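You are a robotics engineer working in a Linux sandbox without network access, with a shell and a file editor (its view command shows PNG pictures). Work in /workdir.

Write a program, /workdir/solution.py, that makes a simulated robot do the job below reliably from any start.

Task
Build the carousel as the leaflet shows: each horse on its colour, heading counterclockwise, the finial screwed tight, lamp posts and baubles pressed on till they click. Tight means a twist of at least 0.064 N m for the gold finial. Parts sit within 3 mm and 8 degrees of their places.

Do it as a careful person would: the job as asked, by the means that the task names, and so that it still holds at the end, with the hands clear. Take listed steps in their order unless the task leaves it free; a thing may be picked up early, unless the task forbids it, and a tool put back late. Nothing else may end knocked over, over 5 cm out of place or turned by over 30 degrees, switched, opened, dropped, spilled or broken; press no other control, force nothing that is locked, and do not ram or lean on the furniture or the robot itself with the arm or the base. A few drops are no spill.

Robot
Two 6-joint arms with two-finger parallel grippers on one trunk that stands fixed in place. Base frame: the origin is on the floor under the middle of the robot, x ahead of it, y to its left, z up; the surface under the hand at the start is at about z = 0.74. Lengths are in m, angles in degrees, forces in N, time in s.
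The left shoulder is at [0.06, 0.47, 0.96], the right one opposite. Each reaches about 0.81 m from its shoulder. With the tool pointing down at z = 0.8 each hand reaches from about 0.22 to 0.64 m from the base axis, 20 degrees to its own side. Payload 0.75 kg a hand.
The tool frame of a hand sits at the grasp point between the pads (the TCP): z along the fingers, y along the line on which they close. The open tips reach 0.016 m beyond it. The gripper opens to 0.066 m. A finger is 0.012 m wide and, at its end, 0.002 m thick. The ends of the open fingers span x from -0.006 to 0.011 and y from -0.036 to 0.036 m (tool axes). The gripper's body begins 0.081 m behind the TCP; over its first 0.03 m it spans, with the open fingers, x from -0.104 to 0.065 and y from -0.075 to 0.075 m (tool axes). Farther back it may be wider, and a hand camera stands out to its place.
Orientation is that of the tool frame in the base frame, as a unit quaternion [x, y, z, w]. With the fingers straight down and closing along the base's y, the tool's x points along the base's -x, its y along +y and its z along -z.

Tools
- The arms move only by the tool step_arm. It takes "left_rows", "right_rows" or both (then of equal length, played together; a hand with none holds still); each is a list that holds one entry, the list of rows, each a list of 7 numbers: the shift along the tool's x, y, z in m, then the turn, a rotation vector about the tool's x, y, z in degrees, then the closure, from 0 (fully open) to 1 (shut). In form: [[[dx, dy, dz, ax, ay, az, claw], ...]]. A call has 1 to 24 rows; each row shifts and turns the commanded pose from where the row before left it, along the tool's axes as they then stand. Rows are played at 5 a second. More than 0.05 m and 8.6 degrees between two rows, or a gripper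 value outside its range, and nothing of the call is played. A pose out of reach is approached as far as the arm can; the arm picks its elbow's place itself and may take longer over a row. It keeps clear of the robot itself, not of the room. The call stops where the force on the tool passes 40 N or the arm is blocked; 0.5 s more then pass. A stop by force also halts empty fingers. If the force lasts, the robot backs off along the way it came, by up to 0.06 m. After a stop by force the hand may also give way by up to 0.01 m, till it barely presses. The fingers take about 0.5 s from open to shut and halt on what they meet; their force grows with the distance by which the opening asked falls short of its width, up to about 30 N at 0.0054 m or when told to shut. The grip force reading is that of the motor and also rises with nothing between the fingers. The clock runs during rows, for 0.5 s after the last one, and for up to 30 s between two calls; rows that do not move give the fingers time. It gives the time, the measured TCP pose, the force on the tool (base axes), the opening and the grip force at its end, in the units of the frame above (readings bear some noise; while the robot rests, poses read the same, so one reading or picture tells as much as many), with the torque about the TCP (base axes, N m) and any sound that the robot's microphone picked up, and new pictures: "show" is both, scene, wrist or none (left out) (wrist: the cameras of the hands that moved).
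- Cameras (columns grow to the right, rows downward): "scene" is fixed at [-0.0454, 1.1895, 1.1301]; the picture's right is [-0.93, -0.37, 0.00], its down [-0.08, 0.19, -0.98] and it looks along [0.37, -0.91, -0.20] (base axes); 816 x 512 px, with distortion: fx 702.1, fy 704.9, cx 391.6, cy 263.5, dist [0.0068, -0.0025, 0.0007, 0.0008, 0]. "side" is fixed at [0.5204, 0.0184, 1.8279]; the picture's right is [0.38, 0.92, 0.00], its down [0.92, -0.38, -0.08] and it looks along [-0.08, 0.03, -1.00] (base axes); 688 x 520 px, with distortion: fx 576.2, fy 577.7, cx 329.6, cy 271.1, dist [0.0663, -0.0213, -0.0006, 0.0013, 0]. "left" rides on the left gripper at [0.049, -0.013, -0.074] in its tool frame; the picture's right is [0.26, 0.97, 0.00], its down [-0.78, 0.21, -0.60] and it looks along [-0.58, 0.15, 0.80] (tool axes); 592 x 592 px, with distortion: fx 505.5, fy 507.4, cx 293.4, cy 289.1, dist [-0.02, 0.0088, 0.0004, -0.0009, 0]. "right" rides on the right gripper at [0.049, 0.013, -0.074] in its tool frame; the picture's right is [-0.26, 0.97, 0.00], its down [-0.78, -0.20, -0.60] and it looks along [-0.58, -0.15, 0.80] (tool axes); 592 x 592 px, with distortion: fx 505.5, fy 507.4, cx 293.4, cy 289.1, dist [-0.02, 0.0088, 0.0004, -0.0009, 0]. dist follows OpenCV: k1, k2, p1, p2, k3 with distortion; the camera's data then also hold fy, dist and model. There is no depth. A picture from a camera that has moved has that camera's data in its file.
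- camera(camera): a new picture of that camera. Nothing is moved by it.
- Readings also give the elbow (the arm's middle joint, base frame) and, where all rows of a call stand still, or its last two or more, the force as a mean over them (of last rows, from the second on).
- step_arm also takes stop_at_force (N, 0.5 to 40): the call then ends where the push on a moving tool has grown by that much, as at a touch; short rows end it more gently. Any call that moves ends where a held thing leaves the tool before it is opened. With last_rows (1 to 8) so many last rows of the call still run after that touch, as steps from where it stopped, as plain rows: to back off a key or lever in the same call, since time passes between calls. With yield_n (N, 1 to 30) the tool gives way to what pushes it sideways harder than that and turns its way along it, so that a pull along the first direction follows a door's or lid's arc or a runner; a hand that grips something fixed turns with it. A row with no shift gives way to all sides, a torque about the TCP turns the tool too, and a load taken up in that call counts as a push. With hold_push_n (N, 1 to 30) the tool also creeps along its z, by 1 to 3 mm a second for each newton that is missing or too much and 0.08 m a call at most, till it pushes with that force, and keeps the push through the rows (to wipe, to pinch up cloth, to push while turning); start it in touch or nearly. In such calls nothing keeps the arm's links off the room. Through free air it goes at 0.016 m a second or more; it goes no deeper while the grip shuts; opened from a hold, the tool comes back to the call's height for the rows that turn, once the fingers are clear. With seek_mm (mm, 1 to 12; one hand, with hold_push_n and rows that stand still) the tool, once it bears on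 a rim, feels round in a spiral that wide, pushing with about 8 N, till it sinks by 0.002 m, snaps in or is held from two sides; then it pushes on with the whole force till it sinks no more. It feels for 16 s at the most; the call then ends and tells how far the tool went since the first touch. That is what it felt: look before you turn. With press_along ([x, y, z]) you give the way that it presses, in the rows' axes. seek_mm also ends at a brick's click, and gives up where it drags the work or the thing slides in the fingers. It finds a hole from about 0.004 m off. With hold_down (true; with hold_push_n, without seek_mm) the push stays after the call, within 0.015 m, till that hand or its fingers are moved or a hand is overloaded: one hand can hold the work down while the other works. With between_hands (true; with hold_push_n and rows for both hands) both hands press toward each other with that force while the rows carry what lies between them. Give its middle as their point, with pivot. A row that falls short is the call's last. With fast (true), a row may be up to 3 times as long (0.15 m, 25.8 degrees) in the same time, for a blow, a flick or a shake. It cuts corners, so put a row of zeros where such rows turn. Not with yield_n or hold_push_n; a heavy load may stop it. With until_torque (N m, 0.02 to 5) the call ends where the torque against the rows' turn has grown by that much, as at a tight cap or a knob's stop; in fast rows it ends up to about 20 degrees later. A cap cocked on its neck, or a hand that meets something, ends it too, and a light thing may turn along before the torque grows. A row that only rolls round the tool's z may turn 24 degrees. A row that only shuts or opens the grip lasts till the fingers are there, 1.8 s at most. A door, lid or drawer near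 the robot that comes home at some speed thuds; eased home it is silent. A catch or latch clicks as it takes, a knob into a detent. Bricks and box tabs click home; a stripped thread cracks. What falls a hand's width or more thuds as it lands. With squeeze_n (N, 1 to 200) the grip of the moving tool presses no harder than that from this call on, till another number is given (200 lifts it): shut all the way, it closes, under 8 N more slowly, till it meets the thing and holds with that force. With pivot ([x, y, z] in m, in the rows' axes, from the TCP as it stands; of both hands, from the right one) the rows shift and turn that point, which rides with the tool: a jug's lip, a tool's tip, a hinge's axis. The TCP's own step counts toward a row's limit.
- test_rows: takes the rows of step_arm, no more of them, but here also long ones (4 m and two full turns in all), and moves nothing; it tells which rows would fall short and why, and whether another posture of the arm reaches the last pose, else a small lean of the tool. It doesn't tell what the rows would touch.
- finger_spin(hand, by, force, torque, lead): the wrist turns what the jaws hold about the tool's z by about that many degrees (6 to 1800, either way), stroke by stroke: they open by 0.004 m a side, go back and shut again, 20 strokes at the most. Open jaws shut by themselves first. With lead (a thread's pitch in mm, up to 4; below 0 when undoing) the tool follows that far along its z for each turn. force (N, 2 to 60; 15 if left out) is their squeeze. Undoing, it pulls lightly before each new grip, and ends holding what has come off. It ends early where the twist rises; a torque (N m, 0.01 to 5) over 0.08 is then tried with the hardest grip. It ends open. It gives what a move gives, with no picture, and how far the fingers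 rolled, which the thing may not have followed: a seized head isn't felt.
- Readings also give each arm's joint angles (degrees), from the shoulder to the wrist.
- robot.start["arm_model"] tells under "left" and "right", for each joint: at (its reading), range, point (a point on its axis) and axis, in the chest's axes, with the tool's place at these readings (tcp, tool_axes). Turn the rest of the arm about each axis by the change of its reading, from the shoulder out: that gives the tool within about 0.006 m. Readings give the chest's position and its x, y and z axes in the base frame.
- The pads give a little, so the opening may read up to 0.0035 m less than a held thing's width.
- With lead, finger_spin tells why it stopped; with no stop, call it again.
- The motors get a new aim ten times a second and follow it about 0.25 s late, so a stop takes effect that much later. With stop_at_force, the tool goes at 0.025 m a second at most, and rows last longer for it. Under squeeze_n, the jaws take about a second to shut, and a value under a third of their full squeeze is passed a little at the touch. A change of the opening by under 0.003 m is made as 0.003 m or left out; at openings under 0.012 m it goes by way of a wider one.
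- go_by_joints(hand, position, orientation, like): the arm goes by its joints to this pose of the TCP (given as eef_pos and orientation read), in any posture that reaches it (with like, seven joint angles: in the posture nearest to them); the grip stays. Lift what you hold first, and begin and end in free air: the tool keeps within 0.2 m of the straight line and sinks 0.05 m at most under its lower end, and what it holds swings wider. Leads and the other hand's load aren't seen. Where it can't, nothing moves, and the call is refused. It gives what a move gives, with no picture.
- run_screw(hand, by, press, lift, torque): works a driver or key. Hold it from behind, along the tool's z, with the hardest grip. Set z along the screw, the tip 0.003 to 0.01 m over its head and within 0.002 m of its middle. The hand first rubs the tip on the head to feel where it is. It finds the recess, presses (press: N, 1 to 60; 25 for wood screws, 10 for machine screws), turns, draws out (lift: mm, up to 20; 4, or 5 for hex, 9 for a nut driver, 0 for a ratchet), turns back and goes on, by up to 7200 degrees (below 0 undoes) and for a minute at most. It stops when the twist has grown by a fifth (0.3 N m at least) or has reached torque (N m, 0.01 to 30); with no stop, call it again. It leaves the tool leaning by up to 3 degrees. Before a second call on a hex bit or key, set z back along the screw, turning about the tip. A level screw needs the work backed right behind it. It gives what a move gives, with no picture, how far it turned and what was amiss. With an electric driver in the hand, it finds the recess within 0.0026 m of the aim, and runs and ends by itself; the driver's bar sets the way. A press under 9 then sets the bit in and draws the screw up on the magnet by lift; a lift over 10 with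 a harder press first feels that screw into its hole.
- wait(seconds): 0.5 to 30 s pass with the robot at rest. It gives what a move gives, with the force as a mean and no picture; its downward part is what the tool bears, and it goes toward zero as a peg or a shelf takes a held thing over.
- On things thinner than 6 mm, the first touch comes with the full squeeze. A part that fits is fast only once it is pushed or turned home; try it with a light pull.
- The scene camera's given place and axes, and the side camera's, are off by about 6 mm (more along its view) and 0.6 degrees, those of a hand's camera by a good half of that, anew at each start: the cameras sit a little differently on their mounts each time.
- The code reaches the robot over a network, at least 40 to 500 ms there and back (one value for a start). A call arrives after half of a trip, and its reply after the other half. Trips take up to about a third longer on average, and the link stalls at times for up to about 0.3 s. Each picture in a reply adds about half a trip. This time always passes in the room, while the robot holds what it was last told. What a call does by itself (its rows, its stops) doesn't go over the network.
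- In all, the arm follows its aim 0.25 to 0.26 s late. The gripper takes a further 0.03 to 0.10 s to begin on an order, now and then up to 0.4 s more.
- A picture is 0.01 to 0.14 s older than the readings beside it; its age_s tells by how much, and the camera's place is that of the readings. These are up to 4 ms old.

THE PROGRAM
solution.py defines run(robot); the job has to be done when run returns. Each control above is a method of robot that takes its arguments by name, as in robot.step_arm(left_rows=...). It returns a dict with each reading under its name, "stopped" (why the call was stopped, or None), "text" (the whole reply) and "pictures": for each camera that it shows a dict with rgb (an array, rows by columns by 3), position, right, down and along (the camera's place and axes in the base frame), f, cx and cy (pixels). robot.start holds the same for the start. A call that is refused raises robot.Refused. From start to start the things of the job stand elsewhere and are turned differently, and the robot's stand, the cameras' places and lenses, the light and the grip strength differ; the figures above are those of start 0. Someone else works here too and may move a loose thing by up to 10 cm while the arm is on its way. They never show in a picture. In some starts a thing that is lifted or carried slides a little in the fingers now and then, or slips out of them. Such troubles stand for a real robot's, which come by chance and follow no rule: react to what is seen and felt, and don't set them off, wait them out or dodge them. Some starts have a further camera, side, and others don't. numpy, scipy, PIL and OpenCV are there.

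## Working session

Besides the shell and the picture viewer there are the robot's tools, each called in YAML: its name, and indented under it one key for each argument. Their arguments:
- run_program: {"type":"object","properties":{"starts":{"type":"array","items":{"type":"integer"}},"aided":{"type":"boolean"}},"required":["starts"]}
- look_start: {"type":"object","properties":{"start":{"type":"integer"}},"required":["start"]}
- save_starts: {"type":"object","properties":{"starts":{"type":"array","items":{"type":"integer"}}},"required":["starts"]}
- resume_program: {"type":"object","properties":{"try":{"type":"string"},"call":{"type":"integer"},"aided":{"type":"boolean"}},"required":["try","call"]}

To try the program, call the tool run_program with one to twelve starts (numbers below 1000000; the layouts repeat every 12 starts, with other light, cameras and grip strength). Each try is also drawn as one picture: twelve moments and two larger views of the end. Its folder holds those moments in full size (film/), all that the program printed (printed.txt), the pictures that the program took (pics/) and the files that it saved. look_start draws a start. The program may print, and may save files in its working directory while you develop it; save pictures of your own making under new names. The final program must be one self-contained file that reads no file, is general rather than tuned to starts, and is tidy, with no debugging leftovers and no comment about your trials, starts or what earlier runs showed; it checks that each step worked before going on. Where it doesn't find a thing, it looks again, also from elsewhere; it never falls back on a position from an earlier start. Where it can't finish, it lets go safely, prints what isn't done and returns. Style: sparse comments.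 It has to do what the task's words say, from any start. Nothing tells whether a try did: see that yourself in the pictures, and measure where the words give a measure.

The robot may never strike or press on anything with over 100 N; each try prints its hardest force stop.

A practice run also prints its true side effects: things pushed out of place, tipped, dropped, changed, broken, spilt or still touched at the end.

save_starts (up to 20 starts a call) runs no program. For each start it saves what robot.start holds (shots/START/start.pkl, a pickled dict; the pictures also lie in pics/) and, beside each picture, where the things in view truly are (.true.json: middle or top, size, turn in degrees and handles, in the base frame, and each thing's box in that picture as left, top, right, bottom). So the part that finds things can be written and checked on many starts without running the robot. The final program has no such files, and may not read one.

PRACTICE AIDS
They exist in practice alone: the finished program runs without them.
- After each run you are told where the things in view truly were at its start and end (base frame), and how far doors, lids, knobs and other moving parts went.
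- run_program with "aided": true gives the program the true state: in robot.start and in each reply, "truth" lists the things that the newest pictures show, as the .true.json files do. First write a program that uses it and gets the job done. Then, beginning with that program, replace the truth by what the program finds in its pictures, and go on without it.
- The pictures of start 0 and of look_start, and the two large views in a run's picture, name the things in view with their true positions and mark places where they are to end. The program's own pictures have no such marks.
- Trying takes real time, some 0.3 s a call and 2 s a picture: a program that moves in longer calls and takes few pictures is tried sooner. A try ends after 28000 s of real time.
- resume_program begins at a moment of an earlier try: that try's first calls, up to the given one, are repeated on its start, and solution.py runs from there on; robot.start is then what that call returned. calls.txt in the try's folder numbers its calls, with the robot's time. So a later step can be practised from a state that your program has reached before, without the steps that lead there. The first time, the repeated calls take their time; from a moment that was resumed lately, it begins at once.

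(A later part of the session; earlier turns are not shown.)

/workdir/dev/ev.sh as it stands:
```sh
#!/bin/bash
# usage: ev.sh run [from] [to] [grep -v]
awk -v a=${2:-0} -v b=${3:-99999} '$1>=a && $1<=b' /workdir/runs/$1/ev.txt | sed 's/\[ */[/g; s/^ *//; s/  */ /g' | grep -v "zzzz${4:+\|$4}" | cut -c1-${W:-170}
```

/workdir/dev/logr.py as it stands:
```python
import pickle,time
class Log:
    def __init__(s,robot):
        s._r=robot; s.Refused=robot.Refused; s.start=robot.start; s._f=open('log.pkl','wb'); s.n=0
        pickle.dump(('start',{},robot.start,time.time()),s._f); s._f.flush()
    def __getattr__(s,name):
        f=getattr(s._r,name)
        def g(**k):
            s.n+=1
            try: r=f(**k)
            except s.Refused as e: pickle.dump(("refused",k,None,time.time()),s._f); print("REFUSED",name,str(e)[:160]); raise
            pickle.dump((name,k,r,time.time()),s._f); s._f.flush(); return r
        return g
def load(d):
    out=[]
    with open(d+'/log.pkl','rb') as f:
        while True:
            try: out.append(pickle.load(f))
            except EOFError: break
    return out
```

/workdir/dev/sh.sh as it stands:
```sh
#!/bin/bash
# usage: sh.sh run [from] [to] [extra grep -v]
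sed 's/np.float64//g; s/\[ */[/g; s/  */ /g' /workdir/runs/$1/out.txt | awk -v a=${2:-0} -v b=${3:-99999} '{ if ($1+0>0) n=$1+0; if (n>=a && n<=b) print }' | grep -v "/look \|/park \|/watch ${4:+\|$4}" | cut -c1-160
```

View /workdir/v/m.png

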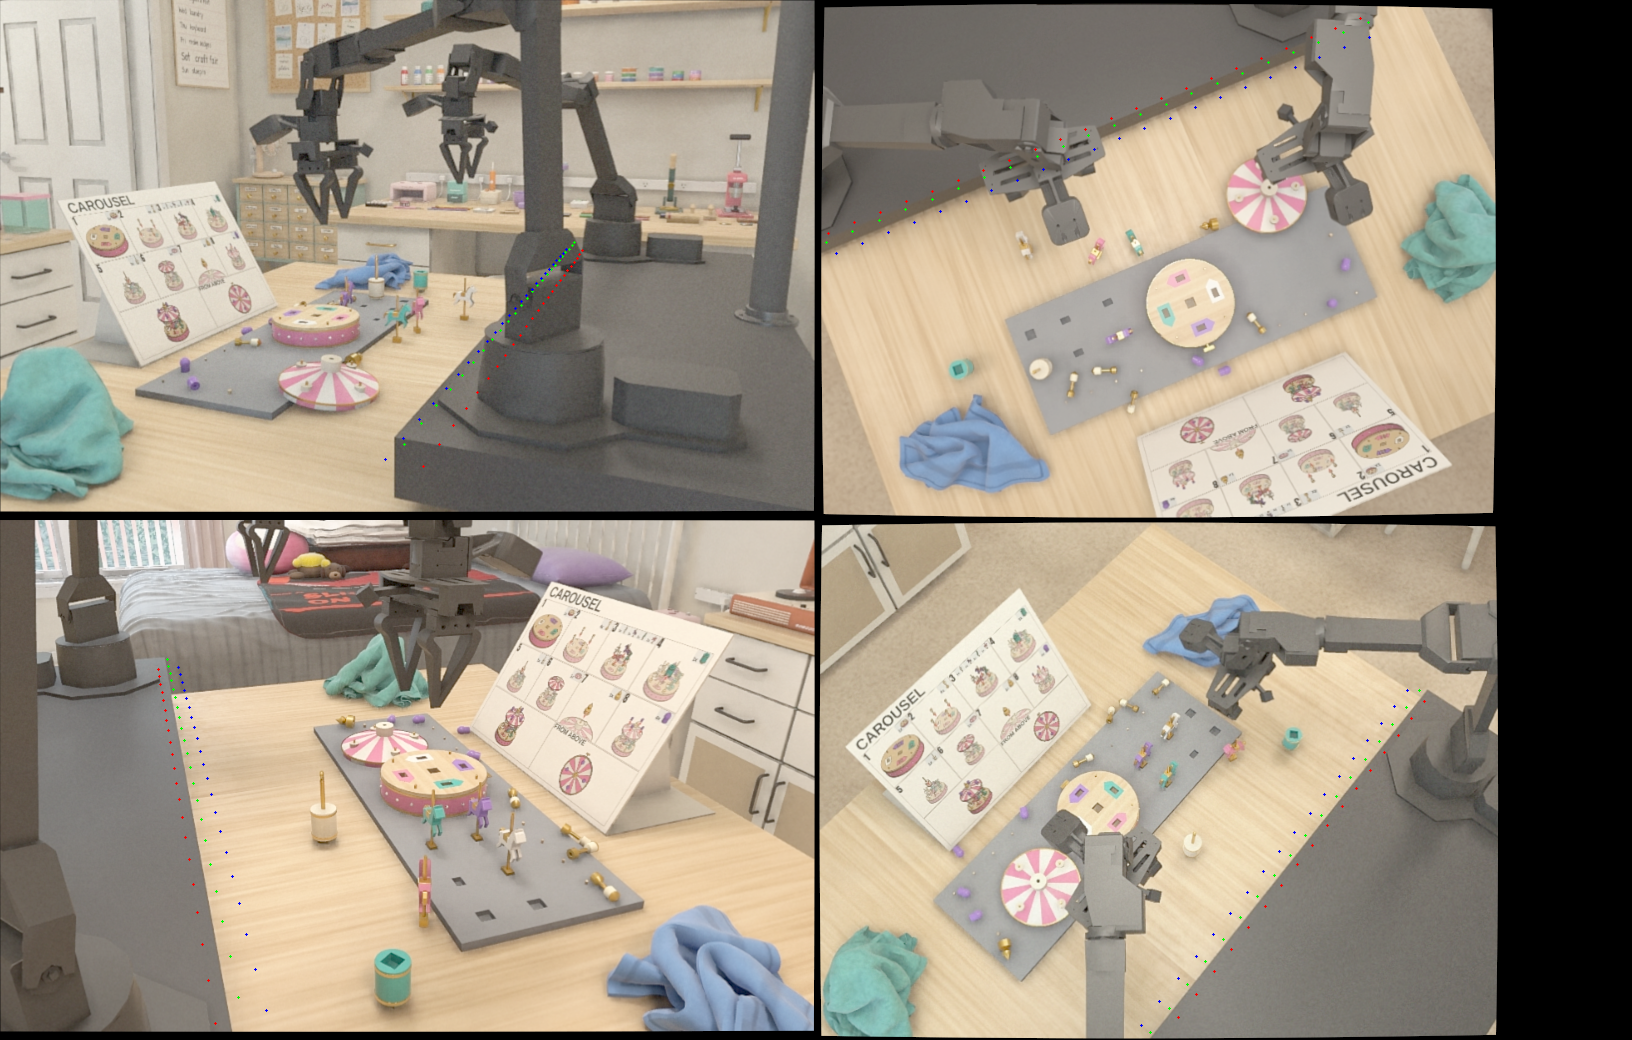

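```bash
cd /workdir && dev/ev.sh 024_start2 100 9999 "seek\|find $"
```

```text
110 t198 map_bench -> 52 views cpu68 canopy(-14,179,t0) purpleH(-170,-41,t0) pinkH(-178,-254,t0) tealH(-207,-147,t0) lower(-155,-284,t89) upper(4,-295,t0) whiteH(-143,-93
110 t198 make_way ck=197.7
110 t198 step 0 post ck=197.7 cpu71 wall447 mem311
110 t198 grasp post (33.9,-224.4,-32.7) r az -25 lean 15 roll 0 camover op24
114 t214 sight -> (33.1,-224.2,-31.3) [true-(-0.1,0.2,0.3) tilt90 yaw64 vs tilt90 yaw-121]
120 t224 feel_hold -> op12.7 [true-(0.3,0.2,-1.0) tilt89 yaw60 vs tilt92 yaw-147]
120 t224 put_down (-304.0,-146.4,-43.2) tilt90 ()
128 t237 grasp post (-292.5,-126.5,-43.2) l az -120 lean 42 roll 0 camunder op24
133 t245 sight -> (-294.2,-135.7,-41.6) [true-(-0.8,-2.3,-1.4) tilt90 yaw-20 vs tilt89 yaw162]
133 t245 grasp post (-294.2,-135.7,-41.6) l az -110 lean 49 roll 0 camunder op24
136 t249 sight -> (-294.4,-135.0,-41.2) [true-(-0.6,-3.0,-1.8) tilt90 yaw-20 vs tilt89 yaw162]
142 t259 feel_hold -> op12.6 [true-(0.1,-3.1,4.9) tilt90 yaw-19 vs tilt72 yaw-143]
149 t272 line_up -> az -84 lean 22 roll 0 camover [true-(-0.2,0.6,0.3) tilt18 yaw105 vs tilt18 yaw82]
157 t286 line_up -> az -97 lean 40 roll -2 camover [true-(-0.0,0.2,0.0) tilt0 yaw90 vs tilt0 yaw67]
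162 t296 peck -> True (-0.8,-0.0,2.2)
168 t303 line_up -> az -98 lean 40 roll -1 camover [true-(-0.3,-0.3,0.6) tilt1 yaw89 vs tilt0 yaw67]
172 t312 peck -> True (-0.3,-0.5,2.7)
177 t316 HEARD snap
177 t316 press -> clicks+1 z-floor 6.0 F[-6. 2. 15.]
180 t320 step 1 post ck=319.9 cpu81 wall729 mem313
180 t320 grasp post (94.7,-133.4,-31.1) r az 29 lean 35 roll 0 camover op24
185 t330 sight -> (94.7,-134.0,-31.0) [true-(0.3,1.0,0.0) tilt90 yaw-63 vs tilt90 yaw117]
191 t340 feel_hold -> op12.7 [true-(0.5,1.1,-0.4) tilt90 yaw-57 vs tilt89 yaw121]
191 t340 put_down (-292.5,-149.5,-43.2) tilt90 ()
205 t355 grasp post (-292.5,-126.5,-43.2) l az -96 lean 50 roll -7 camunder op24
210 t364 sight -> (-291.2,-130.1,-41.9) [true-(0.2,-2.9,-1.1) tilt90 yaw-4 vs tilt89 yaw176]
216 t373 feel_hold -> op12.6 [true-(-0.4,-1.7,4.7) tilt90 yaw170 vs tilt73 yaw-175]
235 t392 line_up -> az -26 lean 23 roll 0 camover [true-(0.0,0.0,-0.2) tilt17 yaw141 vs tilt16 yaw88]
250 t412 line_up -> az -81 lean 40 roll 2 camover [true-(-0.3,-0.0,-0.0) tilt1 yaw89 vs tilt0 yaw37]
255 t422 peck -> True (-0.6,0.9,1.0)
264 t431 HEARD snap
264 t431 press -> clicks+1 z-floor 4.1 F[7. -2. 22.]
267 t434 step 2 post ck=434.3 cpu91 wall956 mem313
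267 t434 grasp post (119.2,104.8,-30.8) l az -69 lean 40 roll 0 camunder op28
272 t444 sight -> (118.7,106.5,-30.1) [true-(0.3,-1.5,-0.9) tilt90 yaw-1 vs tilt89 yaw0]
279 t456 feel_hold -> op11.5 [true-(0.8,-1.8,-0.7) tilt90 yaw22 vs tilt89 yaw21]
287 t468 line_up -> az -125 lean 49 roll -1 camover [true-(-0.1,-0.2,-0.3) tilt1 yaw68 vs tilt0 yaw-172]
292 t478 peck -> True (-0.4,-0.2,0.6)
301 t486 HEARD snap
301 t486 press -> clicks+1 z-floor 4.3 F[-0. 1. 19.]
304 t490 step 3 post ck=490.0 cpu93 wall1066 mem313
304 t490 grasp post (130.2,-238.6,-37.6) r az 59 lean 40 roll -12 camover op57
309 t499 sight -> (129.8,-238.7,-36.9) [true-(0.2,0.7,-0.1) tilt111 yaw-15 vs tilt110 yaw63]
315 t509 feel_hold -> op45.3 [true-(0.2,0.8,0.2) tilt111 yaw-13 vs tilt108 yaw62]
315 t509 put_down (-304.0,-146.4,-43.2) tilt90 ()
322 t520 HEARD thud
323 t520 grasp post (-292.5,-126.5,-43.2) l az -120 lean 43 roll 0 camover op24
328 t529 TROUBLE the lamp post is not where it was @ persist step set_in fetch grasp sight
328 t529 recover 
329 t530 find post
336 t540 step 3 post ck=540.2 cpu98 wall1161 mem313
336 t540 grasp post (-297.5,-61.3,-43.2) l az -5 lean 0 roll 0 camunder op24
340 t548 sight -> (-297.4,-61.4,-43.1) [true-(0.4,0.4,0.1) tilt90 yaw-96 vs tilt90 yaw85]
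346 t557 feel_hold -> op11.7 [true-(0.6,0.2,0.0) tilt90 yaw-97 vs tilt91 yaw84]
346 t557 put_down (-262.5,-89.5,-43.2) tilt90 ()
353 t569 grasp post (-262.5,-66.5,-43.2) l az -90 lean 50 roll 0 camunder op24
357 t575 sight -> (-260.6,-62.5,-42.0) [true-(-0.4,-2.5,-1.0) tilt90 yaw0 vs tilt89 yaw179]
363 t584 feel_hold -> op12.6 [true-(0.0,-2.2,-0.2) tilt90 yaw-1 vs tilt89 yaw178]
376 t600 line_up -> az -112 lean 40 roll 1 camover [true-(-0.0,-0.2,0.2) tilt1 yaw171 vs tilt0 yaw-67]
381 t610 peck -> True (0.1,0.2,1.9)
388 t616 HEARD snap
388 t616 press -> clicks+1 z-floor 2.5 F[-0. 2. 23.]
391 t620 step 4 purpleH ck=620.3 cpu102 wall1336 mem313
391 t620 grasp purpleH (-170.8,-41.5,-5.6) l az -135 lean 25 roll 0 camover op15
396 t629 sight -> (-170.6,-41.5,-4.4) [true-(-0.8,-0.2,-1.6) tilt0 yaw22 vs tilt0 yaw21]
402 t638 feel_hold -> op2.5 [true-(-1.7,0.2,-6.7) tilt0 yaw22 vs tilt3 yaw21]
410 t650 line_up -> az -70 lean 27 roll 1 camover [true-(-0.2,0.0,-0.9) tilt4 yaw92 vs tilt3 yaw92]
414 t660 peck -> True (-0.9,0.2,6.7)
417 t662 sink -> (1.6,-2.4,-0.1)
424 t672 inspect -> (-0.0,0.0,0.0) [0. -0.2 1.1] [true-(0.1,-0.0,-0.0) tilt0 yaw91 vs tilt0 yaw91]
424 t672 step 5 whiteH ck=672.4 cpu107 wall1458 mem313
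424 t672 grasp whiteH (-143.7,-93.1,-6.0) l az -28 lean 15 roll 0 camover op15
428 t683 sight -> (-143.8,-92.8,-5.9) [true-(-0.2,0.4,-0.1) tilt0 yaw-103 vs tilt0 yaw-102]
434 t693 feel_hold -> op2.9 [true-(-0.6,0.4,-0.1) tilt1 yaw-102 vs tilt0 yaw-102]
444 t707 line_up -> az -104 lean 16 roll 0 camover [true-(0.2,0.4,-0.7) tilt0 yaw-180 vs tilt0 yaw179]
448 t717 peck -> True (-0.3,-0.1,4.8)
451 t720 sink -> (-0.0,0.2,-0.2)
460 t731 inspect -> (-0.2,0.2,0.3) [0. -0. -0.1] [true-(0.2,-0.2,-0.3) tilt0 yaw-180 vs tilt0 yaw179]
460 t731 step 6 tealH ck=730.6 cpu111 wall1570 mem313
460 t731 grasp tealH (-207.2,-147.8,-5.7) l az -94 lean 25 roll 0 camover op15
464 t739 sight -> (-207.2,-147.8,-6.6) [true-(-0.4,-0.3,0.7) tilt0 yaw-11 vs tilt0 yaw-10]
470 t748 feel_hold -> op2.9 [true-(-2.1,1.0,7.9) tilt0 yaw-11 vs tilt1 yaw-10]
478 t760 line_up -> az -86 lean 24 roll 1 camover [true-(-0.4,-0.4,0.4) tilt1 yaw0 vs tilt1 yaw0]
483 t770 peck -> True (-0.4,0.1,5.5)
486 t773 sink -> (0.2,0.1,-0.2)
495 t786 inspect -> (-0.3,0.3,0.2) [-0. -0. 0.1] [true-(-0.7,-0.3,-0.2) tilt0 yaw0 vs tilt0 yaw0]
495 t786 step 7 pinkH ck=786.1 cpu117 wall1684 mem313
495 t786 grasp pinkH (-178.6,-254.7,-6.6) r az -116 lean 40 roll 0 camover op15
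499 t795 sight -> (-178.6,-254.7,-5.6) [true-(0.2,0.2,-0.4) tilt0 yaw109 vs tilt0 yaw109]
506 t807 feel_hold -> op2.4 [true-(0.5,0.4,1.0) tilt1 yaw109 vs tilt0 yaw108]
515 t822 line_up -> az 45 lean 39 roll 0 camover [true-(0.1,0.5,-0.1) tilt1 yaw-90 vs tilt1 yaw-90]
519 t831 peck -> True (0.8,0.6,6.9)
522 t834 TROUBLE the pink horse sticks @ build persist step set_in sink
522 t834 recover 
524 t836 set_aside right
524 t836 put_down (-175.5,-14.0,-50.0) tilt0 ()
532 t848 step 7 pinkH ck=848.5 cpu121 wall1806 mem313
532 t848 grasp pinkH (-175.6,-14.2,-6.0) l az -90 lean 0 roll 0 camover op15
536 t858 sight -> (-179.1,-15.3,-5.9) [true-(0.4,0.5,-0.1) tilt0 yaw-119 vs tilt0 yaw-119]
542 t867 feel_hold -> op2.9 [true-(0.9,0.5,-0.3) tilt0 yaw-118 vs tilt0 yaw-118]
550 t883 line_up -> az -19 lean 0 roll 0 camover [true-(0.4,0.4,-1.1) tilt0 yaw-90 vs tilt1 yaw-89]
553 t890 peck -> True (0.1,-0.8,6.9)
556 t893 sink -> (0.4,-0.3,0.1)
563 t904 inspect -> (-0.4,-0.0,0.2) [0.1 -0.3 -1.2] [true-(-0.5,0.0,-0.2) tilt0 yaw-91 vs tilt0 yaw-91]
563 t904 step 8 lower ck=903.9 cpu129 wall1921 mem313
563 t904 examine lower(-155.5,-284.6,-33.8)
570 t915 sight -> (-155.6,-284.8,-33.3) [true-(0.5,0.8,0.3) tilt90 yaw96 vs tilt90 yaw-84]
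570 t915 grasp lower (-155.7,-284.7,-33.4) r az 6 lean 50 roll 0 camunder op45
574 t924 sight -> (-155.6,-284.3,-32.9) [true-(0.5,0.3,-0.1) tilt90 yaw96 vs tilt88 yaw-84]
580 t933 feel_hold -> op32.7 [true-(0.3,0.1,0.0) tilt90 yaw96 vs tilt89 yaw-85]
580 t933 put_down (-186.0,-21.5,-60.0) tilt0 ()
605 t957 grasp lower (-186.0,-21.5,-34.9) l az 37 lean 15 roll 0 camover op45
609 t965 TROUBLE the lower column is not where it was @ persist step set_in fetch grasp sight
609 t965 recover 
610 t966 find lower
616 t973 step 8 lower ck=973.4 cpu136 wall2040 mem313
616 t973 examine lower(-127.7,-48.0,-33.5)
621 t981 sight -> (-127.9,-48.2,-32.8) [true-(-9.1,4.2,-0.2) tilt90 yaw-116 vs tilt90 yaw-115]
621 t981 grasp lower (-127.9,-48.2,-32.8) l az -27 lean 50 roll -1 camunder op45
625 t990 sight -> (-127.6,-48.1,-33.5) [true-(-9.4,4.2,0.5) tilt90 yaw-116 vs tilt89 yaw-115]
631 t999 feel_hold -> op32.5 [true-(-9.0,4.6,0.1) tilt90 yaw-115 vs tilt91 yaw-113]
631 t999 put_down (-186.0,-21.5,-60.0) tilt0 ()
642 t1013 grasp lower (-186.0,-21.5,-34.9) l az 7 lean 15 roll 0 camover op45
645 t1017 sight -> (-184.1,-22.7,-35.8) [true-(-0.9,0.7,10.8) tilt180 yaw180 vs tilt0 yaw90]
651 t1026 feel_hold -> op32.5 [true-(0.9,0.6,10.4) tilt179 yaw-179 vs tilt1 yaw90]
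661 t1042 line_up -> az -84 lean 17 roll 0 camover [true-(0.2,0.8,9.9) tilt179 yaw90 vs tilt1 yaw-19]
662 t1048 TROUBLE the lower column cannot be brought to its place in this grip @ build persist step set_in enter approach
662 t1048 recover 
664 t1050 set_aside left
664 t1050 put_down (-175.5,-14.0,-60.0) tilt0 ()
674 t1069 step 8 lower ck=1068.9 cpu151 wall2231 mem313
674 t1069 examine lower(-175.5,-14.0,-34.9)
679 t1076 sight -> (-175.0,-14.0,-35.2) [true-(0.0,0.0,10.3) tilt180 yaw-160 vs tilt0 yaw90]
679 t1076 grasp lower (-175.0,-14.0,-35.2) l az 124 lean 14 roll 0 camover op45
682 t1082 sight -> (-174.9,-13.6,-35.9) [true-(-0.1,-0.4,11.0) tilt180 yaw-160 vs tilt0 yaw108]
689 t1093 feel_hold -> op32.4 [true-(0.6,0.0,10.1) tilt179 yaw-160 vs tilt1 yaw107]
698 t1108 line_up -> az 9 lean 14 roll 1 camover [true-(-0.5,0.7,9.9) tilt178 yaw92 vs tilt1 yaw-4]
703 t1122 peck -> True (-1.3,2.4,4.8)
706 t1125 sink -> (-2.2,1.8,-0.8)
715 t1138 inspect -> (-3.9,4.0,-0.2) [0.2 0.3 17.8] [true-(-0.1,-0.0,10.2) tilt180 yaw96 vs tilt0 yaw17]
715 t1138 TROUBLE the lower column does not sit well @ build persist step
715 t1138 END too many troubles cpu163
```

```bash
cd /workdir && dev/ev.sh 024_start7 60 9999 "seek\|find $\|HEARD snap\|sight ->\|recover" | cut -c1-130
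```

```text
61 t115 calibrate -> right n10 err[0.3 0.1 -0.3 -2.2 1.5 -0.2]
77 t136 map_bench -> 36 views cpu58 canopy(-78,207,t0) purpleH(-122,-271,t0) pinkH(-116,-128,t0) tealH(-115,-62,t0) lower? upper(5
111 t214 map_bench -> 52 views cpu71 canopy(-78,207,t0) purpleH(-122,-271,t0) pinkH(-116,-128,t0) tealH(-115,-62,t0) lower(-54,-37
111 t214 make_way ck=213.9
111 t214 step 0 post ck=213.9 cpu73 wall497 mem312
111 t214 grasp post (40.2,-189.2,-30.9) r az 24 lean 14 roll 0 camunder op24
121 t241 feel_hold -> op12.5 [true-(0.8,-0.2,-0.9) tilt90 yaw-64 vs tilt89 yaw-67]
121 t241 put_down (-160.1,-1.0,-43.2) tilt90 ()
128 t252 grasp post (-180.0,-12.5,-43.2) l az 30 lean 49 roll 0 camunder op24
139 t271 feel_hold -> op12.5 [true-(1.9,1.1,-0.1) tilt89 yaw-56 vs tilt88 yaw-60]
147 t286 line_up -> az 11 lean 38 roll -1 camover [true-(-0.1,0.3,0.3) tilt1 yaw176 vs tilt0 yaw45]
150 t293 peck -> True (0.3,-0.1,2.3)
155 t298 press -> clicks+1 z-floor 4.1 F[-7. 5. 18.]
158 t302 step 1 post ck=302.2 cpu79 wall685 mem313
158 t302 grasp post (109.7,-286.1,-31.4) r az -22 lean 28 roll 0 camover op24
169 t322 feel_hold -> op12.5 [true-(-0.0,-0.1,-0.0) tilt90 yaw70 vs tilt89 yaw-106]
179 t335 line_up -> az 71 lean 60 roll 1 camunder [true-(-0.5,-0.2,-0.2) tilt1 yaw-97 vs tilt1 yaw-120]
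182 t343 peck -> True (-0.2,0.3,2.9)
189 t350 press -> clicks+1 z-floor 4.9 F[-0. 0. 22.]
192 t354 step 2 post ck=354.1 cpu83 wall807 mem313
192 t354 grasp post (75.5,-148.0,-31.5) r az 29 lean 35 roll 0 camunder op57
203 t375 feel_hold -> op45.2 [true-(0.5,0.5,0.2) tilt89 yaw-144 vs tilt89 yaw36]
203 t375 put_down (-301.9,-108.0,-43.3) tilt90 ()
210 t388 grasp post (-282.0,-96.5,-43.3) l az -150 lean 49 roll 0 camunder op24
221 t408 feel_hold -> op12.5 [true-(-1.9,-2.4,0.0) tilt90 yaw121 vs tilt88 yaw-57]
229 t423 line_up -> az -133 lean 38 roll 0 camover [true-(0.5,1.0,0.1) tilt1 yaw17 vs tilt1 yaw-165]
235 t436 peck -> True (-0.2,0.4,2.3)
241 t442 press -> clicks+1 z-floor 4.3 F[-7. 3. 19.]
244 t446 step 3 post ck=445.6 cpu89 wall964 mem313
244 t446 open_up post(99.0,-184.2,-34.3)
244 t446 move_aside upper(5.1,-295.0,8.1)
244 t446 grasp upper (5.1,-295.0,8.1) r az 137 lean 1 roll 0 camover op45
255 t466 feel_hold -> op32.5 [true-(0.2,-0.8,-0.5) tilt0 yaw-90 vs tilt1 yaw-4]
255 t466 set_aside right
255 t466 put_down (-205.5,-162.5,-60.0) tilt0 ()
263 t479 grasp post (99.0,-184.2,-34.3) r az 50 lean 35 roll 0 camover op28
273 t496 feel_hold -> op14.1 [true-(0.3,-3.4,12.1) tilt91 yaw-31 vs tilt114 yaw159]
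273 t496 put_down (-301.9,-135.0,-43.2) tilt90 ()
280 t508 grasp post (-282.0,-123.5,-43.2) l az -150 lean 49 roll 0 camunder op24
285 t516 grasp post (-284.3,-122.8,-41.8) l az -137 lean 49 roll 0 camunder op24
294 t530 feel_hold -> op12.5 [true-(-1.7,-2.8,0.4) tilt90 yaw-47 vs tilt88 yaw-47]
302 t543 line_up -> az -4 lean 39 roll 0 camover [true-(-0.0,0.4,0.1) tilt1 yaw-173 vs tilt1 yaw-127]
304 t548 peck -> True (-0.7,0.6,2.4)
309 t553 press -> clicks+1 z-floor 3.5 F[-2. 1. 16.]
312 t557 step 4 purpleH ck=557.1 cpu96 wall1171 mem313
312 t557 grasp purpleH (-122.9,-271.2,-6.2) l az -74 lean 47 roll 0 camover op15
323 t579 feel_hold -> op2.5 [true-(0.3,-0.3,0.3) tilt0 yaw-7 vs tilt0 yaw-6]
337 t598 line_up -> az 22 lean 47 roll 0 camover [true-(0.3,-0.8,-0.5) tilt0 yaw90 vs tilt0 yaw90]
343 t610 peck -> True (0.0,-0.8,7.6)
346 t614 TROUBLE the purple horse sticks @ build persist step set_in sink
348 t616 set_aside left
348 t616 put_down (-178.5,-11.0,-50.0) tilt0 ()
357 t633 step 4 purpleH ck=632.7 cpu100 wall1335 mem313
357 t633 grasp purpleH (-178.4,-10.8,-6.0) l az -97 lean 24 roll 0 camover op15
367 t651 feel_hold -> op2.5 [true-(-0.0,-0.7,-1.2) tilt1 yaw59 vs tilt0 yaw59]
375 t665 line_up -> az -68 lean 24 roll 0 camover [true-(1.1,-0.6,0.2) tilt1 yaw90 vs tilt0 yaw90]
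380 t676 peck -> True (-0.5,0.3,5.9)
383 t679 sink -> (-0.2,-0.5,-1.9)
391 t690 inspect -> (-0.1,0.1,0.1) [0.1 -0.2 0.7] [true-(0.1,-1.1,-0.1) tilt0 yaw90 vs tilt0 yaw90]
391 t690 step 5 whiteH ck=690.5 cpu105 wall1440 mem313
391 t690 grasp whiteH (-118.3,-232.1,-6.3) l az -73 lean 40 roll 0 camunder op15
401 t711 feel_hold -> op2.7 [true-(0.8,-0.3,0.4) tilt0 yaw-170 vs tilt0 yaw-171]
409 t724 line_up -> az -81 lean 40 roll 0 camunder [true-(1.2,0.7,0.1) tilt0 yaw-179 vs tilt0 yaw-178]
412 t731 peck -> True (-0.9,-0.8,7.5)
415 t734 TROUBLE the white horse sticks @ build persist step set_in sink
417 t736 set_aside left
417 t736 put_down (-178.5,-11.0,-50.0) tilt0 ()
425 t750 step 5 whiteH ck=749.9 cpu110 wall1553 mem313
425 t750 grasp whiteH (-178.5,-10.8,-6.0) l az -90 lean 15 roll 0 camover op15
434 t769 feel_hold -> op2.5 [true-(0.4,-0.1,-0.1) tilt1 yaw88 vs tilt0 yaw87]
442 t784 line_up -> az 0 lean 15 roll 0 camover [true-(1.4,0.8,-0.6) tilt0 yaw-179 vs tilt1 yaw-178]
446 t794 peck -> True (0.4,0.6,6.6)
453 t804 line_up -> az -7 lean 14 roll 1 camover [true-(1.4,0.4,-0.2) tilt2 yaw179 vs tilt1 yaw-179]
457 t813 peck -> True (0.1,0.3,7.6)
460 t817 sink -> (1.4,-0.9,0.5)
468 t829 inspect -> (0.3,-0.3,0.2) [0.1 0. 0.8] [true-(1.7,0.4,-0.2) tilt0 yaw180 vs tilt0 yaw-179]
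468 t829 step 6 tealH ck=828.8 cpu116 wall1712 mem313
468 t829 grasp tealH (-115.7,-62.7,-5.7) l az 35 lean 24 roll 0 camover op15
479 t849 feel_hold -> op2.7 [true-(-0.8,-1.1,-0.6) tilt1 yaw42 vs tilt1 yaw42]
487 t862 line_up -> az -6 lean 23 roll 0 camover [true-(-0.0,0.4,-0.1) tilt1 yaw0 vs tilt1 yaw0]
490 t869 peck -> True (0.0,-0.5,7.1)
493 t872 sink -> (2.0,-0.1,-0.9)
502 t887 inspect -> (0.1,-0.2,0.2) [0.2 -0.1 0.7] [true-(-0.1,0.1,-0.2) tilt0 yaw0 vs tilt0 yaw0]
502 t887 step 7 pinkH ck=886.7 cpu123 wall1834 mem313
502 t887 grasp pinkH (-116.5,-128.8,-5.6) l az 7 lean 32 roll 0 camover op15
512 t906 feel_hold -> op2.7 [true-(0.3,-0.8,-0.9) tilt1 yaw45 vs tilt2 yaw45]
526 t924 line_up -> az -126 lean 35 roll 0 camover [true-(0.3,0.8,0.3) tilt2 yaw-90 vs tilt2 yaw-89]
530 t934 peck -> True (-0.4,-0.1,7.3)
533 t937 sink -> (0.4,-0.6,-1.0)
540 t947 inspect -> (0.0,-0.3,0.2) [0. -0.4 -0.2] [true-(1.0,1.3,-0.2) tilt0 yaw-90 vs tilt0 yaw-90]
540 t947 step 8 lower ck=946.6 cpu129 wall1955 mem313
540 t947 examine lower(-54.7,-379.0,-25.2)
546 t957 grasp lower (-54.8,-379.0,-25.0) r az -9 lean 0 roll 0 camover op45
557 t976 feel_hold -> op32.9 [true-(-0.5,0.4,-0.9) tilt1 yaw88 vs tilt0 yaw-1]
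557 t976 put_down (-282.0,-123.5,-60.0) tilt0 ()
565 t990 grasp lower (-282.0,-123.5,-34.9) l az -172 lean 15 roll 0 camover op45
570 t998 grasp lower (-279.7,-116.3,-26.4) l az -167 lean 12 roll 0 camover op45
579 t1012 feel_hold -> op32.9 [true-(0.1,-0.8,0.4) tilt0 yaw89 vs tilt0 yaw0]
587 t1025 line_up -> az -78 lean 12 roll 0 camover [true-(0.8,0.3,0.2) tilt1 yaw180 vs tilt0 yaw87]
592 t1039 peck -> True (0.0,-0.0,6.1)
595 t1042 sink -> (0.1,0.0,-0.7)
603 t1054 inspect -> (-0.3,0.3,-0.2) [1.1 0.4 2. ] [true-(0.3,-0.3,0.2) tilt0 yaw-178 vs tilt1 yaw92]
603 t1054 step 9 upper ck=1054.0 cpu141 wall2164 mem313
603 t1054 examine upper(-205.5,-162.5,-8.0)
629 t1074 TROUBLE the right arm finds no free way @ step set_in examine look_at move travel
630 t1074 step 9 upper ck=1074.5 cpu142 wall2193 mem313
630 t1074 examine upper(-205.5,-162.5,-8.0)
652 t1086 TROUBLE the right arm finds no free way @ step set_in examine look_at move travel
653 t1088 step 9 upper ck=1087.5 cpu143 wall2217 mem313
653 t1088 examine upper(-205.5,-162.5,-8.0)
674 t1098 TROUBLE the right arm finds no free way @ step set_in examine look_at move travel
674 t1098 END too many troubles cpu143
```

```bash
cd /workdir && dev/ev.sh 024_start0 60 9999 "seek\|find $\|HEARD snap\|sight ->\|recover\|feel_hold\|line_up\|inspect\|sink" | cut -c1-130
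```

```text
60 t114 calibrate -> right n10 err[0.4 -0.2 -0.1 -3.2 2.3 2.6]
76 t136 map_bench -> 36 views cpu58 canopy(-134,213,t6) purpleH(5,-140,t0) pinkH(-150,-122,t0) tealH(-137,-50,t0) lower? upper(5,-
110 t213 map_bench -> 52 views cpu71 canopy(-134,213,t6) purpleH(5,-140,t0) pinkH(-150,-122,t0) tealH(-137,-50,t0) lower(-57,-433,
110 t213 make_way ck=213.4
110 t213 open_up bauble(140.5,13.3,-41.5)
110 t213 rake bauble(140.5,13.3,-41.5)
110 t213 grasp tealH (-137.9,-50.9,-6.2) l az -104 lean 39 roll 0 camunder op15
135 t274 find bauble
142 t287 set_aside left
142 t287 put_down (-247.5,-59.0,-50.0) tilt0 ()
150 t306 move_aside bauble(149.1,47.4,-43.1)
150 t306 grasp bauble (149.1,47.4,-43.1) l az -40 lean 35 roll -5 camunder op37
160 t326 set_aside left
160 t326 put_down (-168.0,-9.5,-50.0) tilt0 ()
167 t338 open_up bauble(104.3,-26.5,-29.7)
167 t338 rake bauble(104.3,-26.5,-29.7)
167 t338 grasp tealH (-247.6,-58.8,-6.0) l az -135 lean 33 roll 0 camover op15
170 t352 grasp tealH (-249.5,-63.7,-6.0) l az -132 lean 32 roll 0 camover op15
199 t404 find bauble
206 t417 set_aside left
206 t417 put_down (-229.5,-50.0,-50.0) tilt0 ()
214 t435 move_aside bauble(116.3,3.5,-29.7)
214 t435 grasp bauble (116.3,3.5,-29.7) l az -19 lean 29 roll 9 camover op37
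224 t454 set_aside left
224 t454 put_down (-8.2,230.9,-31.1) tilt83 ()
232 t467 open_up post(128.4,-167.9,-37.3)
232 t467 move_aside post(53.1,-193.2,-31.3)
232 t467 grasp post (53.1,-193.2,-31.3) r az 69 lean 14 roll 0 camunder op24
243 t488 set_aside right
243 t488 put_down (-215.0,-168.9,-43.2) tilt90 ()
251 t504 open_up post(128.4,-167.9,-37.3)
251 t504 rake post(128.4,-167.9,-37.3)
251 t504 grasp whiteH (-211.1,-239.2,-6.5) r az -179 lean 47 roll 0 camover op15
279 t558 find post
286 t571 set_aside right
286 t571 put_down (-201.0,-260.0,-50.0) tilt0 ()
294 t587 step 0 post ck=587.3 cpu131 wall1143 mem314
294 t587 grasp post (-226.5,-149.0,-43.2) l az -34 lean 16 roll -7 camover op24
317 t631 peck -> True (-0.3,-0.3,2.1)
325 t640 press -> clicks+1 z-floor 0.9 F[0. 0. 22.]
328 t644 step 1 post ck=643.6 cpu133 wall1260 mem314
328 t644 grasp post (53.0,-255.5,-31.2) r az -22 lean 36 roll 7 camunder op24
354 t691 peck -> True (0.4,0.2,1.7)
361 t698 press -> clicks+1 z-floor 2.6 F[-4. -6. 22.]
364 t702 step 2 post ck=701.9 cpu135 wall1387 mem314
364 t702 grasp post (79.7,99.2,-31.0) l az -11 lean 15 roll 7 camover op24
391 t747 peck -> True (-0.3,-0.0,1.1)
396 t752 press -> clicks+1 z-floor 4.3 F[-5. 4. 16.]
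399 t756 step 3 post ck=756.2 cpu137 wall1488 mem314
399 t756 grasp post (128.7,-181.5,-35.7) r az 20 lean 35 roll -5 camover op28
411 t777 set_aside right
411 t777 put_down (-211.7,-164.4,-28.2) tilt111 (2,)
421 t794 find post
427 t803 step 3 post ck=802.8 cpu140 wall1569 mem314
427 t803 grasp post (-214.4,-144.3,-43.3) r az -43 lean 16 roll -7 camover op24
447 t840 peck -> True (-0.2,0.4,2.7)
452 t845 press -> clicks+1 z-floor 4.5 F[-6. -10. 18.]
455 t849 step 4 purpleH ck=848.8 cpu142 wall1681 mem314
455 t849 grasp purpleH (5.1,-140.0,-0.7) r az 0 lean 33 roll 0 camover op15
467 t874 put_down (-228.0,-146.0,-50.0) tilt0 ()
479 t892 grasp purpleH (-227.8,-145.9,-6.0) l az -127 lean 24 roll 0 camover op15
483 t901 TROUBLE the purple horse is not where it was @ persist step set_in fetch grasp sight
484 t902 find purpleH
491 t914 step 4 purpleH ck=913.5 cpu149 wall1796 mem314
491 t914 open_up purpleH(-254.7,-118.3,-43.6)
491 t914 move_aside tealH(-229.5,-49.8,-6.0)
491 t914 grasp tealH (-229.5,-49.8,-6.0) l az -90 lean 0 roll 0 camover op15
495 t923 TROUBLE the teal horse is not where it was @ set_in choose open_up move_aside grasp sight
496 t924 find tealH
502 t934 step 4 purpleH ck=933.5 cpu153 wall1834 mem314
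502 t934 open_up purpleH(-254.7,-118.3,-43.6)
502 t934 move_aside tealH(-235.9,-50.0,-5.6)
502 t934 grasp tealH (-235.9,-50.0,-5.6) l az -159 lean 0 roll 0 camover op15
512 t954 set_aside left
512 t954 put_down (-7.5,154.0,-38.0) tilt0 ()
519 t965 open_up purpleH(-254.7,-118.3,-43.6)
519 t965 rake purpleH(-254.7,-118.3,-43.6)
519 t965 grasp whiteH (-201.0,-259.8,-6.0) r az -90 lean 0 roll 0 camover op15
544 t1019 find purpleH
551 t1031 set_aside right
551 t1031 put_down (-171.0,-200.0,-50.0) tilt0 ()
559 t1047 grasp purpleH (-260.0,-154.1,-43.3) r az 125 lean 0 roll 0 camunder op15
570 t1067 put_down (-253.5,-62.0,-50.0) tilt0 ()
580 t1084 grasp purpleH (-253.2,-62.0,-6.0) l az -157 lean 24 roll 0 camover op15
608 t1136 peck -> True (-0.3,0.4,4.6)
619 t1151 step 5 whiteH ck=1150.9 cpu174 wall2214 mem315
619 t1151 grasp whiteH (-170.7,-200.0,-6.0) l az -120 lean 33 roll 0 camover op15
630 t1172 set_aside left
630 t1172 put_down (-229.5,-50.0,-50.0) tilt0 ()
637 t1183 step 5 whiteH ck=1183.2 cpu178 wall2273 mem315
637 t1183 grasp whiteH (-229.2,-50.0,-6.0) l az 164 lean 0 roll 0 camover op15
657 t1222 peck -> True (-0.5,0.7,7.2)
668 t1237 step 6 tealH ck=1237.0 cpu184 wall2371 mem315
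668 t1237 grasp tealH (-7.3,154.0,6.0) l az -82 lean 24 roll 0 camover op15
697 t1292 peck -> True (0.2,0.2,7.0)
708 t1308 step 7 pinkH ck=1308.3 cpu192 wall2511 mem315
708 t1308 grasp pinkH (-150.9,-122.5,-6.0) l az -97 lean 14 roll 0 camover op15
735 t1369 peck -> True (0.4,-0.4,7.3)
747 t1388 step 8 lower ck=1388.4 cpu214 wall2689 mem315
747 t1388 examine lower(-57.8,-433.3,-36.3)
754 t1400 TROUBLE the lower column is not where it was @ build persist step set_in examine sight
754 t1400 END too many troubles cpu215
```

```bash
cd /workdir && for s in 1 11 5 8; do echo "== $s"; W=150 dev/ev.sh 024_start$s 62 9999 "seek\|find $\|HEARD snap\|recover\|set_aside\|make_way\|map_bench"; done
```

```text
== 1
110 t217 open_up bauble(113.4,18.7,-30.1)
110 t217 rake bauble(113.4,18.7,-30.1)
110 t217 grasp tealH (-174.6,-8.0,-6.1) r az -67 lean 40 roll 0 camover op15
113 t245 sight -> (-174.0,-7.7,-6.3) [true-(-0.7,0.0,0.3) tilt0 yaw8 vs tilt0 yaw8]
119 t256 TROUBLE the teal horse does not sit well in the hand @ open_up rake fetch grasp feel_hold refit_hold
120 t257 put_down (-232.5,146.5,-50.0) tilt0 ()
127 t270 find whiteH
161 t319 open_up bauble(113.4,18.7,-30.1)
161 t319 rake bauble(113.4,18.7,-30.1)
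161 t319 grasp whiteH (-198.3,-54.5,-5.6) r az -94 lean 39 roll 0 camover op15
164 t338 sight -> (-198.1,-54.4,-5.6) [true-(-0.4,-0.1,-0.4) tilt0 yaw-109 vs tilt0 yaw-109]
170 t349 feel_hold -> op2.8 [true-(0.1,-0.4,-0.2) tilt1 yaw-109 vs tilt0 yaw-109]
179 t366 line_up -> az 15 lean 39 roll 0 camover [true-(-0.4,0.3,-0.6) tilt0 yaw0 vs tilt0 yaw0]
185 t381 find bauble
200 t416 find bauble
207 t429 put_down (-201.0,26.5,-50.0) tilt0 ()
214 t446 step 0 post ck=445.7 cpu124 wall917 mem311
214 t446 grasp post (103.3,-218.3,-31.4) r az 72 lean 15 roll 0 camover op24
218 t454 sight -> (103.3,-217.6,-31.4) [true-(0.7,-0.4,0.4) tilt90 yaw-18 vs tilt89 yaw162]
224 t464 feel_hold -> op12.5 [true-(0.0,0.8,-0.2) tilt90 yaw-18 vs tilt88 yaw162]
224 t464 put_down (-277.5,88.5,-43.2) tilt90 ()
232 t480 grasp post (-277.5,65.5,-43.2) r az 90 lean 49 roll 0 camunder op24
236 t488 sight -> (-273.2,69.6,-41.7) [true-(0.2,1.4,-1.3) tilt90 yaw-2 vs tilt89 yaw-2]
236 t488 grasp post (-273.2,69.6,-41.7) r az 87 lean 49 roll 0 camunder op24
239 t492 sight -> (-273.5,69.0,-41.9) [true-(0.5,2.0,-1.1) tilt90 yaw-2 vs tilt89 yaw-2]
245 t502 TROUBLE the lamp post slipped out of the hand @ fetch grasp lift glide play take_stock
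245 t502 END too many troubles cpu128
== 11
77 t138 move_aside bauble(115.5,-40.1,-30.1)
77 t138 grasp bauble (115.5,-40.1,-30.1) r az 57 lean 35 roll 0 camover op27
80 t172 sight -> (115.6,-40.6,-29.6) [true-(0.2,0.3,-0.4) tilt83 yaw56 vs tilt82 yaw109]
87 t186 feel_hold -> op14.6 [true-(-0.1,0.0,-0.4) tilt83 yaw90 vs tilt82 yaw108]
87 t186 put_down (-205.5,166.0,-50.0) tilt0 ()
94 t199 open_up bauble(114.1,36.8,-30.8)
94 t199 rake bauble(114.1,36.8,-30.8)
94 t199 grasp pinkH (-59.8,-224.9,-0.3) r az -44 lean 45 roll 0 camunder op15
97 t212 sight -> (-59.3,-225.8,-1.0) [true-(-0.6,0.5,0.0) tilt0 yaw-90 vs tilt0 yaw-90]
103 t223 feel_hold -> op2.5 [true-(0.4,0.2,-0.3) tilt1 yaw-90 vs tilt0 yaw-90]
111 t238 line_up -> az 54 lean 46 roll 0 camunder [true-(-0.8,0.1,-0.3) tilt0 yaw16 vs tilt0 yaw15]
116 t250 find bauble
129 t276 find bauble
142 t305 find bauble
157 t339 find bauble
170 t364 find bauble
184 t390 find bauble
197 t416 find bauble
212 t445 find bauble
225 t470 find bauble
240 t499 find bauble
248 t512 put_down (-282.0,127.0,-50.0) tilt0 ()
255 t526 open_up bauble(170.9,53.9,-42.3)
255 t526 rake bauble(170.9,53.9,-42.3)
256 t531 open_up bauble(170.9,53.9,-42.3)
256 t531 rake bauble(170.9,53.9,-42.3)
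257 t537 open_up bauble(170.9,53.9,-42.3)
257 t537 rake bauble(170.9,53.9,-42.3)
258 t543 open_up bauble(170.9,53.9,-42.3)
258 t543 rake bauble(170.9,53.9,-42.3)
258 t543 END too many troubles cpu116
== 5
111 t202 open_up bauble(105.8,13.4,-30.2)
111 t202 rake bauble(105.8,13.4,-30.2)
111 t202 grasp tealH (-171.9,-0.1,-5.6) r az 135 lean 47 roll 0 camover op15
114 t227 sight -> (-171.9,-0.2,-6.4) [true-(-0.9,0.1,0.4) tilt0 yaw0 vs tilt0 yaw0]
120 t237 TROUBLE the teal horse does not sit well in the hand @ open_up rake fetch grasp feel_hold refit_hold
121 t238 put_down (-178.5,91.0,-50.0) tilt0 ()
132 t253 open_up bauble(105.8,13.4,-30.2)
132 t253 rake bauble(105.8,13.4,-30.2)
132 t253 grasp tealH (-178.6,90.8,-6.0) r az 14 lean 47 roll 0 camover op15
136 t267 find tealH
143 t279 open_up tealH(-225.6,89.6,-43.9)
143 t279 rake tealH(-225.6,89.6,-43.9)
143 t279 grasp purpleH (-122.8,-76.1,-6.0) r az 26 lean 14 roll 0 camover op15
147 t298 sight -> (-122.9,-76.2,-5.7) [true-(-0.4,-0.1,-0.3) tilt0 yaw-87 vs tilt0 yaw-86]
154 t310 feel_hold -> op2.4 [true-(0.2,0.0,0.4) tilt0 yaw-86 vs tilt0 yaw-86]
162 t324 line_up -> az 33 lean 15 roll 0 camover [true-(0.0,-0.1,0.1) tilt1 yaw-80 vs tilt0 yaw-80]
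168 t338 find tealH
182 t369 find tealH
196 t398 find tealH
209 t427 find tealH
223 t456 find tealH
231 t470 put_down (-178.5,-86.0,-50.0) tilt0 ()
239 t484 open_up tealH(-239.9,187.5,-43.7)
239 t484 rake tealH(-239.9,187.5,-43.7)
239 t484 grasp purpleH (-178.2,-86.0,-6.0) l az -97 lean 24 roll 0 camover op15
243 t497 sight -> (-176.2,-87.3,-5.2) [true-(-0.5,-0.1,-0.8) tilt0 yaw-7 vs tilt0 yaw-6]
249 t506 feel_hold -> op2.6 [true-(-0.2,-0.7,-0.2) tilt0 yaw-8 vs tilt0 yaw-7]
258 t522 line_up -> az 23 lean 25 roll 0 camover [true-(-0.0,-0.6,0.3) tilt0 yaw120 vs tilt0 yaw120]
264 t535 find tealH
279 t565 find tealH
292 t593 find tealH
307 t624 find tealH
321 t652 find tealH
336 t682 find tealH
350 t710 find tealH
365 t740 find tealH
379 t768 find tealH
387 t782 put_down (-178.5,91.0,-50.0) tilt0 ()
395 t798 open_up bauble(105.8,13.4,-30.2)
395 t798 rake bauble(105.8,13.4,-30.2)
395 t798 grasp purpleH (-178.2,91.0,-6.0) r az 119 lean 47 roll 0 camover op15
400 t812 find purpleH
407 t823 open_up bauble(105.8,13.4,-30.2)
407 t823 rake bauble(105.8,13.4,-30.2)
407 t823 grasp pinkH (-59.7,-225.1,-1.1) r az 60 lean 54 roll 0 camover op15
411 t835 sight -> (-59.6,-225.0,-0.3) [true-(-0.4,-0.2,-0.7) tilt0 yaw-90 vs tilt0 yaw-89]
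418 t847 TROUBLE the pink horse does not sit well in the hand @ open_up rake fetch grasp feel_hold refit_hold
418 t847 END too many troubles cpu175
== 8
62 t116 calibrate -> right n10 err[0.2 -0.3 0.2 -1.9 1.7 -2.3]
78 t137 open_up bauble(136.7,74.9,-42.6)
78 t137 rake bauble(136.7,74.9,-42.6)
78 t137 grasp tealH (-183.3,-61.1,-5.2) l az 7 lean 54 roll 0 camover op15
82 t174 sight -> (-183.9,-60.8,-5.3) [true-(0.8,0.2,-0.8) tilt0 yaw-31 vs tilt0 yaw-30]
88 t185 TROUBLE the teal horse slipped out of the hand @ fetch grasp lift glide play take_stock
89 t186 find tealH
96 t198 open_up bauble(136.7,74.9,-42.6)
96 t198 rake bauble(136.7,74.9,-42.6)
96 t198 grasp tealH (-183.0,-61.2,-5.9) l az 6 lean 54 roll 0 camover op15
100 t216 sight -> (-183.7,-60.9,-5.6) [true-(0.6,0.3,-0.4) tilt0 yaw-31 vs tilt0 yaw-30]
106 t227 TROUBLE the teal horse slipped out of the hand @ fetch grasp lift glide play take_stock
107 t228 find tealH
114 t240 open_up bauble(136.7,74.9,-42.6)
114 t240 rake bauble(136.7,74.9,-42.6)
114 t240 grasp tealH (-183.1,-61.1,-6.1) l az 6 lean 54 roll 0 camover op15
118 t258 sight -> (-183.7,-61.0,-5.7) [true-(0.6,0.4,-0.4) tilt0 yaw-31 vs tilt0 yaw-30]
124 t269 TROUBLE the teal horse slipped out of the hand @ fetch grasp lift glide play take_stock
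125 t270 find tealH
132 t282 open_up bauble(136.7,74.9,-42.6)
132 t282 rake bauble(136.7,74.9,-42.6)
132 t282 grasp tealH (-183.1,-60.8,-5.9) l az 6 lean 54 roll 0 camover op15
136 t300 sight -> (-183.4,-60.8,-5.3) [true-(0.3,0.3,-0.7) tilt0 yaw-31 vs tilt0 yaw-30]
142 t312 TROUBLE the teal horse slipped out of the hand @ fetch grasp lift glide play take_stock
143 t312 find tealH
150 t324 open_up bauble(136.7,74.9,-42.6)
150 t324 rake bauble(136.7,74.9,-42.6)
150 t324 grasp tealH (-183.2,-60.9,-6.1) l az 6 lean 54 roll 0 camover op15
154 t342 sight -> (-183.8,-61.1,-5.4) [true-(0.7,0.6,-0.6) tilt0 yaw-31 vs tilt0 yaw-30]
160 t354 TROUBLE the teal horse slipped out of the hand @ fetch grasp lift glide play take_stock
160 t354 END too many troubles cpu120
```

```bash
cd /workdir && ls runs/024_start8/pics | tail -6; dev/sh.sh 024_start8 78 90 | cut -c1-150; grep -A1 "^ 8[0-9] " runs/024_start8/out.txt | grep -c . ; python3 - <<'EOF'
import sys; sys.path.insert(0,'/workdir/dev')
from logr import load
L=load('/workdir/runs/024_start8')
print(L[88][2]['text'][:900])
EOF
```

```text
180_right.json
180_right.png
182_right.json
182_right.png
187_left.json
187_left.png
 78 t137 look/n3 r op66.0 g0 F[-1. -1. -5.] tool [-170.3 -17.6 211. ]
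# seek -> missing purpleH pinkH tealH lower upper whiteH bauble bauble bauble bauble finial post post post post
# seek -> missing 
# map_bench -> 36 views cpu59 canopy(-14,179,t0) purpleH(-236,-127,t0) pinkH(-188,-226,t0) tealH(-183,-61,t0) lower(-124,-328,t0) upper(4,-295,t0) whi
# make_way ck=136.8
# open_up bauble(136.7,74.9,-42.6)
# rake bauble(136.7,74.9,-42.6)
# grasp tealH (-183.3,-61.1,-5.2) l az 7 lean 54 roll 0 camover op15
 79 t169 park/n3 r op66.0 g0 F[6. 0. 2.] tool [-188.5 -472.8 260.1]
 80 t170 grasp/n3 l op66.0 g0 F[6. 0. 2.] tool [-189.3 470.1 261.9]
 81 t173 grasp/n3 l op66.0 g0 F[-2. 15. 1.] tool [-227.3 -68. 90.3]
 82 t174 look/n3 l op66.0 g0 F[-2. 15. 1.] tool [-227.1 -68.4 90.3]
 refine g/sight teal horse q0.55 [-183.9 -60.7 -49.3] tilt [-0.2 0. ] change [-0.5 0.4 -0.1] [0.1 -0.1 -0. ] [0]
 refine g/sight teal horse q0.55 [-183.8 -60.6 -49.5] tilt [-0.2 0. ] change [-2.1 2.2 0.4] [0.1 -0.1 -3.5] [0]
 refine g/sight teal horse q0.29 [-184.3 -60.7 -50.1] tilt [0.3 -0. ] change [-2.8 2.2 -0.1] [-0.1 0.2 7.1] [0]
# sight -> (-183.9,-60.8,-5.3) [true-(0.8,0.2,-0.8) tilt0 yaw-31 vs tilt0 yaw-30]
 83 t176 grasp/n3 l op14.9 g0 F[0. -3. 2.] tool [-188. -59.4 53.2]
 84 t178 land/n3 l op14.9 g0 F[-2. 13. 3.] tool [-188.8 -59.1 41.2]
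 85 t180 land/n3 l op14.9 g0 F[-2. 13. 4.] tool [-194.1 -61.5 59.2]
 86 t182 land/n3 l op14.9 g0 F[-2. 9. 5.] tool [-191.9 -62.4 58.3]
 87 t183 grasp/n3 l op0.0 g26 F[-1. 11. 5.] tool [-191.8 -63. 58.5]
 88 t185 lift/n3 l op0.0 g26 F[-0. 1. -4.] part [-188.4 -70.9 18.6] tilt [3.3 0. ]
# TROUBLE the teal horse slipped out of the hand @ fetch grasp lift glide play take_stock
Trouble: the teal horse slipped out of the hand.
# recover 
 89 t186 lift/n3 l op0.0 g26 F[1. 1. -4.] tool [-185.1 -78. 158.9]
# find tealH
 90 t188 park/n3 l op0.0 g26 F[6. -1. 2.] tool [-188.5 469. 262.7]
15
time_s: 184.8
left_eef_pos: [0.3422, -0.0652, 0.916]
left_orientation: [0.909, -0.022, 0.415, -0.028]
left_contact_force: [-0.2, 1.0, -4.5]
left_moment: [-0.13, -0.06, -0.06]
left_opening: 0.0
left_grip_force: 25.5
left_joint angles: [76.4, 48.8, 0.0, 53.9, -50.9, 73.4, -92.7]
left_elbow: [0.122, 0.212, 1.1131]
right_eef_pos: [0.3346, -0.4704, 1.0509]
right_orientation: [0.002, 1.0, 0.002, 0.019]
right_contact_force: [1.9, -0.5, 0.5]
right_moment: [0.01, -0.08, 0.08]
right_opening: 0.066
right_grip_force: 0.0
right_joint angles: [-0.2, -17.3, 0.0, 109.9, 0.2, 85.3, -0.1]
right_elbow: [0.028, -0.47, 1.264]
left joints allow a turn about the tool's z of: [80.0, -260.0]
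chest position: [0.0002, -0.0, 0.9599]
chest axes: [[1.0, 0.0, 0.0], [0.0, 1.0, 0.0], [0.0, 0.0, 1.0]]
```

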